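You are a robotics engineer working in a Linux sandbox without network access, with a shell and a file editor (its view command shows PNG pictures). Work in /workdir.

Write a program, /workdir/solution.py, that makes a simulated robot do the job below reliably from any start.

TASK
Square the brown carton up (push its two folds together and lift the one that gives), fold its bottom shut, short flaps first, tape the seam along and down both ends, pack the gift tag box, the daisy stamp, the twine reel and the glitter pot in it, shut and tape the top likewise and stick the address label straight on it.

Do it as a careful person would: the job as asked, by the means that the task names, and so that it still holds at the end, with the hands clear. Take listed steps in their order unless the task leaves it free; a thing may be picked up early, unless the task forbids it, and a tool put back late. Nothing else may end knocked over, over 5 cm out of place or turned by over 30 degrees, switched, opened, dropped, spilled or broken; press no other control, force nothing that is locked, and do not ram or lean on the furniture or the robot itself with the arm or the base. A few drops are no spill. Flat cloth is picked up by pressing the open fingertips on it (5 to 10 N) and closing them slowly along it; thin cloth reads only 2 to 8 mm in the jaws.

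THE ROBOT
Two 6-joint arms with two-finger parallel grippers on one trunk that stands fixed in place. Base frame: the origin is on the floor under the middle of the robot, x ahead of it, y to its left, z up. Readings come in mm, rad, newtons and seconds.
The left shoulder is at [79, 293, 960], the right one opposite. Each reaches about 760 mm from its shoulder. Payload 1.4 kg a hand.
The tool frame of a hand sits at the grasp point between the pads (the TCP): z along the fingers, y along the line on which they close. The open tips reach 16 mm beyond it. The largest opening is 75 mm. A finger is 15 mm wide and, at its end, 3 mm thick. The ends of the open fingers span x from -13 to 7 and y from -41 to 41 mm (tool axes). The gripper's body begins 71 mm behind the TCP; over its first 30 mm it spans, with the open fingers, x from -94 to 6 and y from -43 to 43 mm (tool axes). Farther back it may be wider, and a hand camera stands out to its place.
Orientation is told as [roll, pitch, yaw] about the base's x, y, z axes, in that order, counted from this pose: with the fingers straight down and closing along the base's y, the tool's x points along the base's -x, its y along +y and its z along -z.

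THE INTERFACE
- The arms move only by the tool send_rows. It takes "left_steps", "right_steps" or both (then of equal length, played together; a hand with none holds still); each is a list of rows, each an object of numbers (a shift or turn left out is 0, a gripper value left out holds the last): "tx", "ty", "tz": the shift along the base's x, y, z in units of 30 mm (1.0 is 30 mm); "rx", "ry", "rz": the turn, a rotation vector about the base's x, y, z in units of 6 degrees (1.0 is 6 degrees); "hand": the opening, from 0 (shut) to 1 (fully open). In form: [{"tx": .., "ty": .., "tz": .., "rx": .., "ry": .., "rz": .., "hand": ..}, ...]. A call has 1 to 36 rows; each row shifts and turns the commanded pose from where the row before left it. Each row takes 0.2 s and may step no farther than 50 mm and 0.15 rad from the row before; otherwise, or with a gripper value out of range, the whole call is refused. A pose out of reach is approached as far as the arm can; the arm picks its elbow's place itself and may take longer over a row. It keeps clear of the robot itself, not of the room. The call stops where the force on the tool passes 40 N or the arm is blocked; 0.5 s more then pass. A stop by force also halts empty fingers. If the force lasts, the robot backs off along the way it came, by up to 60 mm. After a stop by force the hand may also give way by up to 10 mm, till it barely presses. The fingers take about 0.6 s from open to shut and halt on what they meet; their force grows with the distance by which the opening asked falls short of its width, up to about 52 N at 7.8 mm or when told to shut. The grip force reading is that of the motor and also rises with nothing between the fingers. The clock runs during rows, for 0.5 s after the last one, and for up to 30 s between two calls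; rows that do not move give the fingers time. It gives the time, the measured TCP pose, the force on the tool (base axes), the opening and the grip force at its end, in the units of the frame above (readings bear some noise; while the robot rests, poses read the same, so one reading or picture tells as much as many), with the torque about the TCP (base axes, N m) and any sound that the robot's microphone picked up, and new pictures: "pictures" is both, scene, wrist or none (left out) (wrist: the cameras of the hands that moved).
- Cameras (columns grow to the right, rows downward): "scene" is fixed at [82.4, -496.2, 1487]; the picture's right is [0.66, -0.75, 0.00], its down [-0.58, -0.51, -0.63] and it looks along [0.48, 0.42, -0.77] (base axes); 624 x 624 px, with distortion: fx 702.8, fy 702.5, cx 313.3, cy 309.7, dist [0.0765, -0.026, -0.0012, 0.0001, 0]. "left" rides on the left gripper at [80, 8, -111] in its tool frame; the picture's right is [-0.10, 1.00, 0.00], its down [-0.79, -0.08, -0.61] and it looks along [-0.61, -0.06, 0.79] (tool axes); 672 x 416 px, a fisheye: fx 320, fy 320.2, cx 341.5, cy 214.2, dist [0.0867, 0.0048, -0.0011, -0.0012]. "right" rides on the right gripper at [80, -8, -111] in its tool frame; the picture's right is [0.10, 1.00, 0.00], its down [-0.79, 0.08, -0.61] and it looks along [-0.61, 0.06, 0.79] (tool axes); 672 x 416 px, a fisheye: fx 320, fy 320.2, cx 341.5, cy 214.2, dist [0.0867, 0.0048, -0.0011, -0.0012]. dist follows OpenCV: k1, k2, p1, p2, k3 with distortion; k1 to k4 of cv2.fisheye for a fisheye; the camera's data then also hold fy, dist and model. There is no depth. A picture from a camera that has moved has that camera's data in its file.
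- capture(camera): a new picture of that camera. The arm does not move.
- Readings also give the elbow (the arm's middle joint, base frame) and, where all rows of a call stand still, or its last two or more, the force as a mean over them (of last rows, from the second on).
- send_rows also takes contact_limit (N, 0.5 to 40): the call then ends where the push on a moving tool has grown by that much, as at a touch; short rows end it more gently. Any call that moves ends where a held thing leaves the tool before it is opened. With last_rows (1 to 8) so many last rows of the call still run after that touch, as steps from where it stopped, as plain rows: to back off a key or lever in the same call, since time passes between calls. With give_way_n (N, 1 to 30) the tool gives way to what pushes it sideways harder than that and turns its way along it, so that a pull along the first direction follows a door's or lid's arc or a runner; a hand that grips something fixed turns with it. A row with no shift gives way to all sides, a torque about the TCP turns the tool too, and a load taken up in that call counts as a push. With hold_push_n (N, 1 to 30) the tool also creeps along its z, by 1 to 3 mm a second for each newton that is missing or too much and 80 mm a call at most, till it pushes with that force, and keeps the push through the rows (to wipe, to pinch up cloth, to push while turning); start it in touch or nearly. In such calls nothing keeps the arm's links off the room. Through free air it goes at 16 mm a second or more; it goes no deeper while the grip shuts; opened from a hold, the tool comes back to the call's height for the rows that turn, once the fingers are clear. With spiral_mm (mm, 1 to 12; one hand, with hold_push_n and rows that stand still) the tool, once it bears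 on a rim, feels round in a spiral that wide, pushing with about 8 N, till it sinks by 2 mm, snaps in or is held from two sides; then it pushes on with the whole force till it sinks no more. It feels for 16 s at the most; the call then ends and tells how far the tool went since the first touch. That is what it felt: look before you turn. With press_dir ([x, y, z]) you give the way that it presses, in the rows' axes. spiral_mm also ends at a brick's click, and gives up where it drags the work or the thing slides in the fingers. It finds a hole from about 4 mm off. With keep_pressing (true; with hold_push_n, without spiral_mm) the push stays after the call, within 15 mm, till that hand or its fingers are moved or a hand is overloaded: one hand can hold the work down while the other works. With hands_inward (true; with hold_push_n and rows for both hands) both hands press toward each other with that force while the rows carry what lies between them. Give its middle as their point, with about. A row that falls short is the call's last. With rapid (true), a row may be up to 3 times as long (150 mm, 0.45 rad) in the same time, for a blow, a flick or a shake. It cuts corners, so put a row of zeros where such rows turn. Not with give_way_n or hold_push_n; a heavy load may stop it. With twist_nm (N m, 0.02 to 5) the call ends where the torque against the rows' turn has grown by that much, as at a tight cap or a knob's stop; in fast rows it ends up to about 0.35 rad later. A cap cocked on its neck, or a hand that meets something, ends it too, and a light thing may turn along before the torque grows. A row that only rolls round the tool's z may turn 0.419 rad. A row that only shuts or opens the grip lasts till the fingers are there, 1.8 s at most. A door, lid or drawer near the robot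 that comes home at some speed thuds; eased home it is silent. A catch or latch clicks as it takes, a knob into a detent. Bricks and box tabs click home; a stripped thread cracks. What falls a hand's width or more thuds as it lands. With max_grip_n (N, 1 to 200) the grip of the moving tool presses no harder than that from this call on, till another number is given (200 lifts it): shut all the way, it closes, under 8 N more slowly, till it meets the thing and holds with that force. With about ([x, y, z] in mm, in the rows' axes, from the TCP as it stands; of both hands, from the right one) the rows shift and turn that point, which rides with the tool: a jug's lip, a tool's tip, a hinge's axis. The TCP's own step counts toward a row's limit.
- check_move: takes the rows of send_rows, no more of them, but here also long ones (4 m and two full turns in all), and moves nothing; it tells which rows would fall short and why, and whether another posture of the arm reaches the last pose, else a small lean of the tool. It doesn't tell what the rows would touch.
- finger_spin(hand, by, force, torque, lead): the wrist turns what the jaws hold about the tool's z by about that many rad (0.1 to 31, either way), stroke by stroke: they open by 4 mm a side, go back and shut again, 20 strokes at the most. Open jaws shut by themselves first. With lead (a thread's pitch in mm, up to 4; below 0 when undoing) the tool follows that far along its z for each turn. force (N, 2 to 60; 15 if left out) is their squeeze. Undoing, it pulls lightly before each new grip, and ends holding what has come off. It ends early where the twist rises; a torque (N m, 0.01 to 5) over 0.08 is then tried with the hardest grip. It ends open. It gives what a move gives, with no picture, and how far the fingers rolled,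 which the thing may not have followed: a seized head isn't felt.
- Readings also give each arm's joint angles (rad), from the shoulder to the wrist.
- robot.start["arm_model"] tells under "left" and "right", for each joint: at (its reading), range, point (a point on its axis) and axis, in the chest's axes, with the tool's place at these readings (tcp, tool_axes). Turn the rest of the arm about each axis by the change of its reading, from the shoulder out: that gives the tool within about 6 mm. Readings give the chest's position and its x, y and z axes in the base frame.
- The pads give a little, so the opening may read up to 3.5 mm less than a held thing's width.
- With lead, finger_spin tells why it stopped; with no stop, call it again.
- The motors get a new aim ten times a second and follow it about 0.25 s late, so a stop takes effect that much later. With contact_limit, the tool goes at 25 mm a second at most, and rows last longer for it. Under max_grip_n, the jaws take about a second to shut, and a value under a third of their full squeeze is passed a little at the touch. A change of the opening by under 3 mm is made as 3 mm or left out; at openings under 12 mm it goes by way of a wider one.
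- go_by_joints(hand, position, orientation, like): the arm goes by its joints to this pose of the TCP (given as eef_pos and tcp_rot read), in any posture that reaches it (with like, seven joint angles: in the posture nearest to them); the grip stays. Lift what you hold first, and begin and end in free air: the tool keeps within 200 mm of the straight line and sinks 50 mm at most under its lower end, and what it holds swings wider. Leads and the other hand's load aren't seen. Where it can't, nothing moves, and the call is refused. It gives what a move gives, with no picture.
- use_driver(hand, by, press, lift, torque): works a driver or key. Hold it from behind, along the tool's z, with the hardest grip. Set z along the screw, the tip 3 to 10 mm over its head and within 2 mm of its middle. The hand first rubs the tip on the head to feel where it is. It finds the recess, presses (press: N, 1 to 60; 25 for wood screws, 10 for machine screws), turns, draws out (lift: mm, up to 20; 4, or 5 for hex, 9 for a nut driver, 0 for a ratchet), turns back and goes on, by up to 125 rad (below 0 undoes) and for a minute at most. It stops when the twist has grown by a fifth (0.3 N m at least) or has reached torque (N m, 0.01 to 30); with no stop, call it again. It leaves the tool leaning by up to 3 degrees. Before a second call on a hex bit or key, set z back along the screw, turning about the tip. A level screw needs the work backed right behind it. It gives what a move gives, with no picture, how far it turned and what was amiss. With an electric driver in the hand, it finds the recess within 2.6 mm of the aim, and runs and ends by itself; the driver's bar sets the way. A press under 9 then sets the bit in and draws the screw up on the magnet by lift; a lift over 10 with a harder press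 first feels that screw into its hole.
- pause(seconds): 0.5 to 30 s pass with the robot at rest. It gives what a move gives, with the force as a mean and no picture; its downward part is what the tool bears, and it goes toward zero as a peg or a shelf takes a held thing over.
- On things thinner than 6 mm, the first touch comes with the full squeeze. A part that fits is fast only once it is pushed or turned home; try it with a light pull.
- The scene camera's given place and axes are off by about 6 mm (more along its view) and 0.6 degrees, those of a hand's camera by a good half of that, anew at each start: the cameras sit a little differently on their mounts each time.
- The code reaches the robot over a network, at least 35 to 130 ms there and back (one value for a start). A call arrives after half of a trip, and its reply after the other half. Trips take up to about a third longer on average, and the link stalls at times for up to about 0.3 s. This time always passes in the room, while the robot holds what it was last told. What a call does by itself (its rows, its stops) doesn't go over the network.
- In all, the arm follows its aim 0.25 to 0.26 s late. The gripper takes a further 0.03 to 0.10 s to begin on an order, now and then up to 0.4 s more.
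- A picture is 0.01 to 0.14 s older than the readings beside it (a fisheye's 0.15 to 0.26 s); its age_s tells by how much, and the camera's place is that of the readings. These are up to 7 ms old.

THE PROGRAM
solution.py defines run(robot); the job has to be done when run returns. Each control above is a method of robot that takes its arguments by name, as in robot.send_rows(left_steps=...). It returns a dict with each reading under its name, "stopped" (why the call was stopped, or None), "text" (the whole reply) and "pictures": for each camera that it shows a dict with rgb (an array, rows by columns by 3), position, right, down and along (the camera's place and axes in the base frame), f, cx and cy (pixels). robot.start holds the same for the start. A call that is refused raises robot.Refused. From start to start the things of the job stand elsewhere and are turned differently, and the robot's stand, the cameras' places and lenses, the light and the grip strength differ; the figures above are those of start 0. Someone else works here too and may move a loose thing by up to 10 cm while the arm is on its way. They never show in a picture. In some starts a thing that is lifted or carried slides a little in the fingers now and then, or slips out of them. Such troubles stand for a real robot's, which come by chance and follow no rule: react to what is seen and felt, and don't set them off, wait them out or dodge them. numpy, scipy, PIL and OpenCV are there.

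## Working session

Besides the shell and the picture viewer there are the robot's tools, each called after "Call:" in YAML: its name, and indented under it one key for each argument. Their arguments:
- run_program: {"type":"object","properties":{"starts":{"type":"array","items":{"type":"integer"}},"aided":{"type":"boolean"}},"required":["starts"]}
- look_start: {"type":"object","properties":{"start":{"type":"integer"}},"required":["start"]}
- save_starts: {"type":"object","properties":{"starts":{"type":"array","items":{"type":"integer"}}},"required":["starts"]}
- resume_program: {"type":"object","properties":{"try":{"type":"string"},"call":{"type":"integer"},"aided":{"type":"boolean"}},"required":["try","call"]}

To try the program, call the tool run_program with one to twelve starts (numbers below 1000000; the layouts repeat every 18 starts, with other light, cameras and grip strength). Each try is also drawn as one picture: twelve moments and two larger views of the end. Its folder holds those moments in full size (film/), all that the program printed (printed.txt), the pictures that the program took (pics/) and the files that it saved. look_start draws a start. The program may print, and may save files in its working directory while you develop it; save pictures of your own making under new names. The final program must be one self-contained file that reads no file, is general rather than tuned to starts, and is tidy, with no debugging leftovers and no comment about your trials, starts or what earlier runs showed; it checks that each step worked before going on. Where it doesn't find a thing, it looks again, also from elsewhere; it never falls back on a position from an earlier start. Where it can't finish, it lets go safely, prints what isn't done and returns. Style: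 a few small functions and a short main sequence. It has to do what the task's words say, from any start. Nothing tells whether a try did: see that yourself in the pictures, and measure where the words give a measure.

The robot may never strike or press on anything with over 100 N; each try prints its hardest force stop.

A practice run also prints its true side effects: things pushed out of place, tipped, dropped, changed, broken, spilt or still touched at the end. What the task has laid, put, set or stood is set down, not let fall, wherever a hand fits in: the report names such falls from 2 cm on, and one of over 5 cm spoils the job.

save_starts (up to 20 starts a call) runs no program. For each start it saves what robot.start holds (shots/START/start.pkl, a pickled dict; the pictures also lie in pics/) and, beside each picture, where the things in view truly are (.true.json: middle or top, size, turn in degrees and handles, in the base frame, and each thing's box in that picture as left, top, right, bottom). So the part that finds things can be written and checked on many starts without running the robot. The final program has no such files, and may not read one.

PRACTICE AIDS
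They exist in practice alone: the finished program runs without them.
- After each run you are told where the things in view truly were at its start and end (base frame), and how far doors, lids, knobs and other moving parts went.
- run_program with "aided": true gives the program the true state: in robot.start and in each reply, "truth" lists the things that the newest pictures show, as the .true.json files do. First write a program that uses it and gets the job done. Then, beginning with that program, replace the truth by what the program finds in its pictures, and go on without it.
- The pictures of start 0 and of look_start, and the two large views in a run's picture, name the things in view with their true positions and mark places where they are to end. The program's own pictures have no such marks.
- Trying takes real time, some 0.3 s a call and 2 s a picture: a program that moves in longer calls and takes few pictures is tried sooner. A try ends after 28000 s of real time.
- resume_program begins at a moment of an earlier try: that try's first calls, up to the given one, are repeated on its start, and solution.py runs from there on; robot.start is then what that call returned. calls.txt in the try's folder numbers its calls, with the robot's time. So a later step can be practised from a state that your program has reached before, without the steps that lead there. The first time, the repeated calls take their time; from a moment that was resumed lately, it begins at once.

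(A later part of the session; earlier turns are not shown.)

```bash
cd /workdir && echo "STOP=99" > dev/x.py && wc -l src/*.py dev/harness.py && cat build.sh && cat src/a_geom.py src/b_arm.py src/b_room.py
```

```text
   151 src/a_geom.py
   163 src/b_arm.py
   186 src/b_room.py
   223 src/c_rig.py
   162 src/d_mat.py
    64 src/e_cal.py
   144 src/e_find.py
    54 src/f_a_model.py
   158 src/f_b_see.py
   302 src/f_c_fold.py
   176 src/g_gun.py
    94 src/h_pack.py
    63 src/i_label.py
   272 src/y_job.py
     9 src/z_run.py
   130 dev/harness.py
  2351 total
#!/bin/bash
# usage: build.sh experiment [checkpoint file]
cd /workdir; cat src/[a-y]*.py dev/harness.py $1 > solution.py
if [ -n "$2" ]; then echo "CK = '$(base64 -w0 $2)'" >> solution.py; grep "CHECKPOINT $(basename $2 .pkl | cut -c4-) " $(dirname $2)/log.txt; else echo "CK = ''" >> solution.py; fi
python3 -m py_compile solution.py
import copy
import itertools
import re

import cv2
import numpy as np
from scipy import ndimage, stats
from scipy.optimize import least_squares
from scipy.spatial import cKDTree
from scipy.spatial.transform import Rotation

TABLE = 740.0
X, Y, Z = np.eye(3)
DOWN = np.diag([-1.0, 1.0, -1.0])


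class Trouble(Exception):
    """A step could not be done."""


# ---------------------------------------------------------------- geometry

def vec(*values):
    return np.array(values, float)


def unit(v):
    return v / np.linalg.norm(v, axis=-1, keepdims=True)


def turn(axis, degrees):
    """The rotation about an axis by one angle, or by each of many."""
    K, a = np.cross(np.eye(3), axis), np.radians(degrees)[..., None, None]
    return np.eye(3) + np.sin(a) * K + (1 - np.cos(a)) * (K @ K)


def rotvec(R):
    return Rotation.from_matrix(R).as_rotvec()


def pose(p=(0, 0, 0), R=np.eye(3)):
    T = np.zeros(np.broadcast_shapes(np.shape(p)[:-1], R.shape[:-2]) + (4, 4))
    T[..., :3, :3], T[..., :3, 3], T[..., 3, 3] = R, p, 1
    return T


def inv(T):
    return np.linalg.inv(T)


def apply(T, points):
    return np.asarray(points, float) @ T[:3, :3].T + T[:3, 3]


def nudge(six):
    """The small motion given by a shift (mm) and a rotation vector (rad)."""
    return pose(six[:3], Rotation.from_rotvec(six[3:6]).as_matrix())


def flat_pose(x, y, degrees, z=TABLE):
    return pose(np.stack(np.broadcast_arrays(x, y, z), -1), turn(Z, degrees))


def heading(T):
    return np.degrees(np.arctan2(T[1, 0], T[0, 0]))


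def wrap(degrees, period=360):
    return (degrees + period / 2) % period - period / 2


def between(A, B, share):
    R = Rotation.from_rotvec(share * rotvec(B[:3, :3] @ A[:3, :3].T)).as_matrix() @ A[:3, :3]
    return pose(A[:3, 3] + share * (B[:3, 3] - A[:3, 3]), R)


def slide(start, goal, shares):
    return np.array([between(start, goal, share) for share in shares])


def gap(A, B):
    """Distance (mm) and angle (degrees) from one pose to another."""
    return vec(np.linalg.norm(B[:3, 3] - A[:3, 3]), np.degrees(np.linalg.norm(rotvec(B[:3, :3] @ A[:3, :3].T))))


def within(A, B, mm, degrees):
    return all(gap(A, B) < (mm, degrees))


class View:
    """A picture with the lens and the place of its camera."""

    def __init__(self, picture, T=None, gains=1):
        self.rgb = picture["rgb"]
        self.tint(gains)
        self.focal = vec(picture["f"], picture["fy"])
        self.centre = vec(picture["cx"], picture["cy"])
        self.dist = np.array(picture["dist"], float)
        self.fisheye = picture["model"] == "fisheye"
        axes = np.column_stack([picture[k] for k in ("right", "down", "along")])
        self.told = pose(picture["position"], Rotation.from_matrix(axes).as_matrix())
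        self.T = self.told if T is None else T
        self.clear = np.ones(self.rgb.shape[:2], np.float32)

    def tint(self, gains):
        self.rgb = np.clip(self.rgb * np.float32(gains), 0, 255).astype(np.uint8)

    def cover(self, centres, radii):
        """Marks the parts of the picture that these balls hide."""
        for pixel, size in zip(self.project(centres), radii * self.focal[0] / np.linalg.norm(centres - self.T[:3, 3], axis=1)):
            cv2.circle(self.clear, tuple(map(int, pixel)), int(size), 0, -1)

    def project(self, points, T=None):
        """Pixels of points; those behind the camera land far outside the picture."""
        p = apply(inv(self.T if T is None else T), points)
        x, y, z = p[..., 0], p[..., 1], p[..., 2]
        k = self.dist
        if self.fisheye:
            r = np.hypot(x, y) + 1e-9
            a = np.arctan2(r, z)
            s = a * (1 + k[0] * a**2 + k[1] * a**4 + k[2] * a**6 + k[3] * a**8) / r
            u, v, seen = x * s, y * s, a < 1.35
        else:
            x, y = x / np.maximum(z, 1), y / np.maximum(z, 1)
            r2 = x * x + y * y
            s = 1 + k[0] * r2 + k[1] * r2**2 + k[4] * r2**3
            u = x * s + 2 * k[2] * x * y + k[3] * (r2 + 2 * x * x)
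            v = y * s + k[2] * (r2 + 2 * y * y) + 2 * k[3] * x * y
            seen = r2 < 1.2
        return np.where(seen[..., None], np.stack([u, v], -1) * self.focal + self.centre, -9999.0)

    def rays(self, pixels):
        K = vec(self.focal[0], 0, self.centre[0], 0, self.focal[1], self.centre[1], 0, 0, 1).reshape(3, 3)
        undistort = cv2.fisheye.undistortPoints if self.fisheye else cv2.undistortPoints
        xy = undistort(np.asarray(pixels, float).reshape(-1, 1, 2), K, self.dist).reshape(-1, 2)
        return unit(np.column_stack([xy, np.ones(len(xy))])) @ self.T[:3, :3].T

    def at_height(self, pixels, z):
        d = self.rays(pixels)
        return self.T[:3, 3] + d * ((z - self.T[2, 3]) / d[:, 2:])

    def sample(self, image, points, T=None):
        px = self.project(points, T).astype(np.float32)
        px = px.reshape(px.shape[0], -1, 2)
        out = cv2.remap(image, px[..., 0], px[..., 1], cv2.INTER_LINEAR)
        return out.reshape(np.shape(points)[:-1] + image.shape[2:])

    def rectify(self, image, plane, xs, ys):
        """The image as it falls on the x-y plane of a frame: rows follow ys, columns xs."""
        gx, gy = np.meshgrid(xs, ys)
        return self.sample(image, apply(plane, np.stack([gx, gy, 0 * gx], -1)))


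# ---------------------------------------------------------------- arms

LINKS = vec([0, 0, 0], [20, 0, 0], [0, 0, 264], [245, 0, 60], [74, 0, 0], [0, 0, 0])
AXES = vec(Z, Y, Y, Y, Z, X)
FLANGE = pose((166.3, 0, -44), vec([0, 0, 1], [0, 1, 0], [-1, 0, 0]))
LOW = vec(-2.5, -1.536, -1.536, -1.536, -1.536, -2.06)
HIGH = vec(2.5, 2.06, 1.483, 1.536, 1.536, 2.06)
MASSES = vec(0, 1.3, 0.9, 0.46, 0.35, 0.8)
CENTRES = vec([0, 0, 0], [0, 0, 132], [125, 0, 55], [60, 0, 0], [10, 0, 0], [80, 0, 0])
SAG = np.radians([0.07, 0.07, 0.06, 0.3, 0.45, 0.45])
STIFFNESS = vec(80, 80, 80, 10, 10, 10)
FRICTION = np.radians([0.22, 0.55, 0.4, 0.4, 0.35, 0.35])
TIP = vec(-3, 0, 16)
# Spread of an arm's unknowns: joint offsets, camera mount, stand, sag.
SPREAD = np.r_[np.radians([0.4, 0.4, 0.4, 2.5, 2.5, 2.5]), [2.5] * 3, [0.005] * 3, 15, 15, 3, 0.001, 0.001, 0.006, SAG * 0.3]


class Arm:
    """One arm: its kinematics, the errors of its readings and the pose that it was last told."""

    def __init__(self, side):
        self.side = side
        self.sign = 1 if side == "right" else -1
        self.base = vec(60, -300 * self.sign, 960)
        self.aim = None
        self.opening = 1.0
        self.errors, self.gains = np.zeros(len(SPREAD)), 1
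        self.goal, self.push, self.slack = None, np.zeros(3), np.zeros(6)
        self.unload()

    def unload(self):
        """Forgets what the hand holds: its name, the grip on it, where it was taken, the balls that cover it and its weight."""
        self.load = self.grip = self.taken_at = None
        self.held, self.weight, self.weight_at, self.point = np.zeros((0, 4)), 0.0, TIP, TIP

    def read(self, reply):
        def get(name):
            return np.array(reply[f"{self.side}_{name}"], float)

        self.reading = pose(get("eef_pos"), Rotation.from_euler("xyz", get("tcp_rot")).as_matrix() @ DOWN)
        self.force, self.width = get("wrist_force"), float(get("gripper_width"))
        q = get("joint angles")
        self.q = vec(self.sign * q[0], q[1], q[3] - np.pi / 2, q[4], self.sign * (np.pi / 2 - q[5]), self.sign * q[6])
        if self.aim is None:
            self.aim = self.goal = self.reading
            self.wanted = self.q

    def frames(self, q):
        """The poses of the six links and of the tool."""
        out = [pose(self.base)]
        for k in range(6):
            out.append(out[-1] @ pose(LINKS[k], turn(AXES[k], np.degrees(q[..., k]))))
        return out[1:] + [out[-1] @ FLANGE]

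    def joints(self, T):
        """Joint angles for tool poses, and their least distance from a limit (negative: out of reach)."""
        W = T @ inv(FLANGE)
        x, y, z = np.moveaxis(W[..., :3, 3] - self.base, -1, 0)
        yaw = np.arctan2(y, x)
        R = turn(Z, -np.degrees(yaw)) @ W[..., :3, :3]
        swing = np.arcsin(np.clip(R[..., 1, 0], -1, 1))
        pitch = (np.arctan2(-R[..., 2, 0], R[..., 0, 0]) + np.pi / 2) % (2 * np.pi) - np.pi / 2
        roll = np.arctan2(-R[..., 1, 2], R[..., 1, 1])
        r, h = np.hypot(x, y) - 20 - 74 * np.cos(pitch), z + 74 * np.sin(pitch)
        upper, fore, span = 264.0, np.hypot(245, 60), np.hypot(r, h)
        bend = np.arccos(np.clip((span**2 - upper**2 - fore**2) / (2 * upper * fore), -1, 1))
        shoulder = np.arctan2(r, h) - np.arctan2(fore * np.sin(bend), upper + fore * np.cos(bend))
        elbow = bend - np.arctan2(245, 60)
        q = np.stack([yaw, shoulder, elbow, pitch - shoulder - elbow, swing, roll], -1)
        low, high = LOW + np.maximum(self.errors[:6], 0), HIGH + np.minimum(self.errors[:6], 0)
        return q, np.minimum(np.minimum(q - low, high - q).min(-1), (upper + fore - 2 - span) / 100)

    def weight_torques(self, q):
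        frames = np.array(self.frames(q)[:6])
        centres = np.einsum("nij,nj->ni", frames[:, :3, :3], CENTRES) + frames[:, :3, 3]
        outer = np.triu(np.ones((6, 6))) * MASSES
        moments = outer @ centres - outer.sum(1)[:, None] * frames[:, :3, 3]
        return np.einsum("ni,nij,nj->n", np.cross(moments, -0.00981 * Z), frames[:, :3, :3], AXES)

    def true(self, told=None, errors=None):
        """Where the tool really is when it reads the pose told."""
        e = self.errors if errors is None else errors
        q = self.joints(self.reading if told is None else told)[0]
        T = self.frames(q + e[:6] + (SAG + e[18:]) * self.weight_torques(q))[-1]
        return pose(self.base) @ nudge(e[12:18]) @ pose(-self.base) @ T

    def told(self, T):
        """The reading at which the tool really has the pose T."""
        told = T
        for _ in range(3):
            told = told @ inv(self.true(told)) @ T
        return told

    def torques(self, q):
        """The joint torques (N m) that the push and the thing held ask for."""
        return (self.levers(q, self.point) @ self.push + self.levers(q, self.weight_at) @ Z * self.weight) / 1000

    def command(self, T, push):
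        """The pose to tell, so that the soft joints bring the tool to T and it pushes there with this force."""
        q = self.joints(self.told(T))[0]
        self.slack = np.clip(self.slack + 4 * (q - self.wanted), -FRICTION, FRICTION)
        self.goal, self.push, self.wanted = T, push, q
        if push.any():
            self.push = push * min(self.strength(q, unit(push)) / np.linalg.norm(push), 1)
        return self.frames(q + self.slack + self.torques(q) * (1 / STIFFNESS + SAG))[-1]

    def levers(self, q, point):
        """How a point of the tool moves (mm) as each joint turns."""
        frames = np.stack(self.frames(q), -3)
        axes = np.einsum("...nij,nj->...ni", frames[..., :6, :3, :3], AXES)
        return np.cross(axes, (frames[..., 6:, :3, :3] @ point + frames[..., 6:, :3, 3]) - frames[..., :6, :3, 3])

    def strength(self, q, way):
        """The hardest push (N) for which the hand does not trail its command so far that the arm counts as blocked."""
        turns = self.levers(q, self.point) @ way * (1 / STIFFNESS + SAG) / 1000
        give = np.linalg.norm(np.einsum("...n,...ni->...i", turns, self.levers(q, np.zeros(3))), axis=-1)
        return 72 / np.maximum(give - 2.5, 2.5)

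    def accept(self):
        """Takes the place at which the hand has come to rest in free air as the one that was asked for."""
        self.goal, self.push = self.now(), np.zeros(3)
        self.wanted = self.joints(self.told(self.goal))[0]
        self.aim = self.command(self.goal, self.push)

    def now(self):
        """Where the tool really is, with the give of the links under its load."""
        return self.true(self.frames(self.q - SAG * self.torques(self.q))[-1])

    def lag(self):
        """How far the working point is short of its goal, and the further push that would take it there."""
        levers = self.levers(self.q, self.point)
        short = apply(self.goal, self.point) - apply(self.now(), self.point)
        return short, np.linalg.solve(levers.T * (1 / STIFFNESS + SAG) @ levers / 1000 + np.eye(3), short)

    def camera(self, view, reading, errors=None):
        e = self.errors if errors is None else errors
        return self.true(reading, e) @ inv(reading) @ view.told @ nudge(e[6:12])

    def margin(self, T):
        return self.joints(T)[1]

    def bearing(self, p):
        return np.degrees(np.arctan2(p[1] - self.base[1], p[0] - self.base[0]))


def facing(along, camera_side):
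    """The tool's axes with the fingers along one direction and the camera on the given side."""
    z = unit(vec(*along))
    x = unit(camera_side - z * (z @ camera_side))
    return np.column_stack([x, np.cross(z, x), z])


def tip_at(point, R):
    return pose(point - R @ TIP, R)


def touch(points, normals, R):
    """Poses in which the end of the shut fingers lies on surfaces, and how steeply the fingers' sides rise from them."""
    x, y, z = np.moveaxis(np.einsum("...ij,...i->...j", R, normals), -1, 0)
    corner = np.stack([10 * np.tanh(5 * x), 3 * np.tanh(5 * y), 0 * z], -1)
    return tip_at(points + np.einsum("...ij,...j->...i", R, corner), R), -z - 0.75 * np.maximum(x, 0) - 0.2 * np.abs(y)


# ---------------------------------------------------------------- keeping clear

# Balls (x, y, z, radius) that cover the arm: one open finger, the hand, the wrist and the two long links.
FINGER = vec([-7, 2, 13, 3], [3, 2, 13, 3], [-13, 3, 3, 4], [2, 3, 3, 5], [-21, 5, -9, 6], [1, 5, -9, 6], [-10, 6, -16, 7],
             [-33, 7, -25, 8], [-1, 7, -25, 8], [-18, 8, -32, 9], [-48, 10, -42, 11], [-3, 10, -42, 11], [-26, 12, -52, 13],
             [-80, 13, -62, 14], [-56, 14, -62, 15], [-6, 14, -62, 15])
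HAND = vec(*[[x, y, -78, 18] for x in (-79, -44, -9) for y in (-30, 0, 30)], [-84, 0, -102, 16], [-44, 0, -108, 31], [-44, 0, -138, 31],
           [0, 0, -124, 9], [20, 0, -124, 9], [40, 0, -124, 9], [60, 0, -124, 9], [87, 0, -123, 22])
WRIST = vec([0, 0, 0, 42], [45, 0, 10, 42], [55, 0, 65, 45])
FOREARM = vec([0, 0, 0, 50], [60, 0, 55, 40], [120, 0, 60, 38], [180, 0, 60, 38])
UPPER_ARM = vec([0, 0, 70, 45], [0, 0, 135, 45], [0, 0, 200, 45])

# Boxes (two corners each) that cover the things, each in its own frame. The table and the room have the mat's frame.
TABLE_EDGE = -245
SHAPES = {"table": [((TABLE_EDGE, -900, -200), (500, 640, 0))],
          "room": [((-1500, 630, -700), (700, 900, 1500)), ((70, 400, 0), (330, 630, 130)), ((130, -700, 0), (400, -430, 100))],
          "trunk": [((-300, -400, 0), (170, 400, 900)), ((-900, -900, 1380), (1200, 900, 1900))],
          "leaflet": [((0, -230, 0), (150, 230, 360))], "tray": [((-92, -92, 0), (92, 92, 14))],
          "feeder": [((-34, -62, -75), (88, 62, 1))], "label": [((-57, -38, -2), (0, 38, 3))],
          "gun": [((-153, -27, -29), (-20, -5, 16)), ((-15, -33, -29), (89, 64, 29)), ((80, -60, -29), (154, 30, 27))],
          "gift tag box": [((-35, -22.5, 0), (35, 22.5, 28))], "daisy stamp": [((-25, -18, 0), (25, 18, 25))],
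          "twine reel": [((-20, -20, 0), (20, 20, 34))], "glitter pot": [((-18, -18, 0), (18, 18, 34))]}


def balls(arm, q, opening=None):
    """Centres and radii of the balls that cover an arm and what it holds."""
    parts = {6: np.vstack([FINGER, FINGER * (1, -1, 1, 1), HAND, arm.held]), 3: WRIST, 2: FOREARM, 1: UPPER_ARM}
    frames = arm.frames(q)
    centres = [part[:, :3] @ np.swapaxes(frames[k][..., :3, :3], -1, -2) + frames[k][..., None, :3, 3] for k, part in parts.items()]
    apart = 37.5 * np.asarray(arm.opening if opening is None else opening)[..., None, None] * frames[6][..., None, :3, 1]
    centres[0][..., :32, :] += apart * np.repeat((1, -1), 16)[:, None]
    return np.concatenate(centres, -2), np.concatenate([part[:, 3] for part in parts.values()])


def block(T, low, high):
    """A box between two corners in a frame."""
    low, high = vec(*low), vec(*high)
    return inv(T @ pose((low + high) / 2)).astype(np.float32), np.abs(high - low).astype(np.float32) / 2


def blocks_of(name, T):
    return [block(T, low, high) for low, high in SHAPES[name]]


def distances(points, blocks):
    """Signed distance of each point from the nearest block."""
    points, least = points.astype(np.float32), np.float32(1e3)
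    for T, half in blocks:
        beyond = np.abs(points @ np.swapaxes(T[..., :3, :3], -1, -2) + T[..., None, :3, 3]) - half
        outside = np.maximum(beyond, 0)
        deepest = np.maximum(np.maximum(beyond[..., 0], beyond[..., 1]), beyond[..., 2])
        least = np.minimum(least, np.sqrt(np.einsum("...i,...i", outside, outside)) + np.minimum(deepest, 0))
    return least


def arm_blocks(arm, T=None, opening=None):
    """Blocks that cover an arm, for the other one to avoid."""
    frames = arm.frames(arm.joints(arm.goal if T is None else T)[0])
    wide = 37.5 * (arm.opening if opening is None else opening)
    return [block(frames[6], (-25, -wide - 8, -12), (8, wide + 8, 16)), block(frames[6], (-55, -wide - 20, -45), (8, wide + 20, -12)),
            block(frames[6], (-94, -wide - 30, -112), (8, wide + 30, -45)), block(frames[6], (-75, -30, -166), (-13, 30, -112)),
            block(frames[6], (-13, -20, -142), (105, 20, -104)), block(frames[3], (-38, -38, -38), (98, 38, 105)),
            block(frames[2], (-40, -38, 0), (245, 38, 98)), block(frames[1], (-45, -45, 0), (45, 45, 300))]


def room_left(arm, q, blocks, opening=None, touching=False):
    """The least gap between an arm and the blocks. At work, the fingertips may touch and the rest needs ever more room."""
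    centres, radii = balls(arm, q, opening)
    if touching:
        radii = radii + np.r_[np.tile(np.clip((4 - FINGER[:, 2]) * 0.1, -8, 6) - 12 * (FINGER[:, 2] > 0), 2), np.full(len(radii) - 32, 6)]
    return (distances(centres, blocks) - radii).min(-1)


def orientations(step=15):
    """Tool axes in all directions that point level or downward, each at all rolls."""
    leans = [turn(Z, spin) @ turn(Y, -lean) @ turn(Z, -spin) for lean in range(0, 106, step * 2 // 3)
             for spin in np.linspace(0, 360, int(360 / step * np.sin(np.radians(lean))) + 1, endpoint=False)]
    return (np.array(leans)[:, None] @ turn(Z, np.arange(0, 360, step)) @ DOWN).reshape(-1, 3, 3)


ORIENTATIONS = orientations()
DOWNWARD = ORIENTATIONS[ORIENTATIONS[:, 2, 2] < -0.3]
TURNS, NEIGHBOURS = cKDTree(DOWNWARD.reshape(-1, 9)).query(DOWNWARD.reshape(-1, 9), 19)
TURNS = 15 * TURNS**2


def rate(arm, paths, blocks, opening=None, touching=True):
    """Marks for paths (path, step, pose) by their distance from the joints' limits and from things: below 0 is no good."""
    q, margin = arm.joints(paths)
    marks = (margin.min(1) - 0.04) * 60
    marks[np.abs(np.diff(q, axis=1)).max((1, 2), initial=0) > 1.5] = -99
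    good = marks > (0 if (marks > 1).sum() > 20 else -2)
    marks[~good] -= 50
    if good.any():
        gaps = room_left(arm, q[good], blocks, opening, touching).min(1)
        worst = np.minimum(marks[good], gaps)
        marks[good] = np.where(worst < 0, worst, 1 / (1 / (np.abs(marks[good]) + 1e-3) + 1 / (np.abs(gaps) + 1e-3) + 0.05))
    return marks


def route(arm, goal, blocks, want=30):
    """Joint angles on a clear way from where the arm is to the goal: direct, or by one or two places in between."""
    start, end = arm.joints(arm.goal)[0], arm.joints(goal)[0]
    ends = room_left(arm, np.array([start, end]), blocks)
    spread = 0

    def clear(a, b, count=70):
        q = a[..., None, :] + np.linspace(0, 1, count)[:, None] * (b - a)[..., None, :]
        need = np.minimum(*[least - 2 + 90 * (1 - spread) * np.abs(q - at).max(-1) for least, at in zip(ends, (start, end))])
        return (room_left(arm, q, blocks) > np.minimum(need, want * (1 - spread))).all(-1)

    if clear(start, end):
        return [end]
    rng = np.random.default_rng(0)
    for spread in (0.1, 0.2, 0.3, 0.45, 0.6, 0.75):
        hands = arm.frames(start + rng.choice((0, 0, 0.2, 0.5, 0.8, 1, 1), (240, 1)) * (end - start))[-1]
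        lifts = rng.normal(0, 100 * spread, (240, 3)) + rng.random((240, 1)) * (120 + 300 * spread) * Z
        turns = Rotation.from_rotvec(rng.normal(0, spread, (240, 3))).as_matrix()
        vias, margin = arm.joints(pose(lifts) @ hands @ pose(-60 * rng.random((240, 1)) * Z, turns))
        vias = vias[margin > 0.08]
        vias = vias[room_left(arm, vias, blocks) > want * (1 - spread)]
        firsts, lasts = vias[clear(start, vias, 15)], vias[clear(vias, end, 15)]
        ways = [(a, b) for a in firsts for b in lasts]
        ways.sort(key=lambda way: np.linalg.norm(np.diff([start, *way, end], axis=0) * (2, 2, 2, 1, 1, 0.5), axis=1).sum())
        for a, b in ways[:80]:
            if clear(a, b, 15) and clear(a, b) and clear(start, a) and clear(b, end):
                return [a, b, end]
    raise Trouble(f"the {arm.side} arm found no clear way")


# A plan is (merit, mark, path): the mark tells how much room the path leaves, the merit also counts what it costs.

def best(arm, paths, blocks, opening, cost=0):
    """The plan for the best of many paths for a hand at work."""
    marks = rate(arm, paths, blocks, opening)
    merits = np.where(marks > 0, 100 + marks - cost, marks - np.asarray(cost) / 10)
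    k = np.argmax(merits)
    return merits[k], marks[k], paths[k]


def cheapest(costs, stiffness):
    """The total cost and the chain of neighbouring tool axes, one a step, that costs least."""
    totals, sources = costs[:, 0], []
    for cost in costs.T[1:]:
        ways = totals[NEIGHBOURS] + stiffness * TURNS
        sources.append(np.take_along_axis(NEIGHBOURS, ways.argmin(1)[:, None], 1)[:, 0])
        totals = ways.min(1) + cost
    chosen = [totals.argmin()]
    for source in reversed(sources):
        chosen.insert(0, source[chosen[0]])
    return totals.min(), chosen


def smoothest(arm, poses, blocks, opening, costs, stiffness=1):
    """The plan that takes at each step one of the poses (axes, step), keeping clear and turning little."""
    steps = np.arange(poses.shape[1])
    blocks = [[(T[k] if T.ndim > 2 else T, half) for T, half in blocks] for k in steps]
    marks = np.column_stack([rate(arm, poses[:, k:k + 1], blocks[k], opening) for k in steps])
    costs = costs + np.where(marks > 0, 10 / (np.abs(marks) + 0.5), 30 - 20 * marks)
    for _ in range(25):
        total, chosen = cheapest(costs, stiffness)
        path, marked = poses[chosen, steps], marks[chosen, steps]
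        turns = {k: rate(arm, slide(poses[chosen[k - 1], k], path[k], (0.3, 0.7))[None], blocks[k], opening)[0] for k in steps[1:] if chosen[k] != chosen[k - 1]}
        cuts = [k for k, mark in turns.items() if mark < 0.7 * marked[k - 1:k + 1].min()]
        if not cuts or marked.min() < -3:
            break
        for k in cuts:
            costs[chosen[k - 1:k + 1], (k - 1, k)] += 2
    return 100 - total - 10 * len(cuts), min([*marked, *turns.values()]), path


def near(wanted, degrees):
    """The tool axes within an angle of the wanted ones, and how far off each is."""
    offs = np.degrees(np.linalg.norm(rotvec(ORIENTATIONS @ wanted.T), axis=1))
    return np.concatenate([[wanted], ORIENTATIONS[offs < degrees]]), np.r_[0, offs[offs < degrees]]


def weakness(arm, T, push, way=-Z):
    """By how many newtons a hand in these poses falls short of pushing so hard."""
    return np.maximum(push - arm.strength(arm.joints(T)[0], way), 0)


def lifted(T):
    return pose(40 * Z) @ T @ pose(-20 * Z)
```

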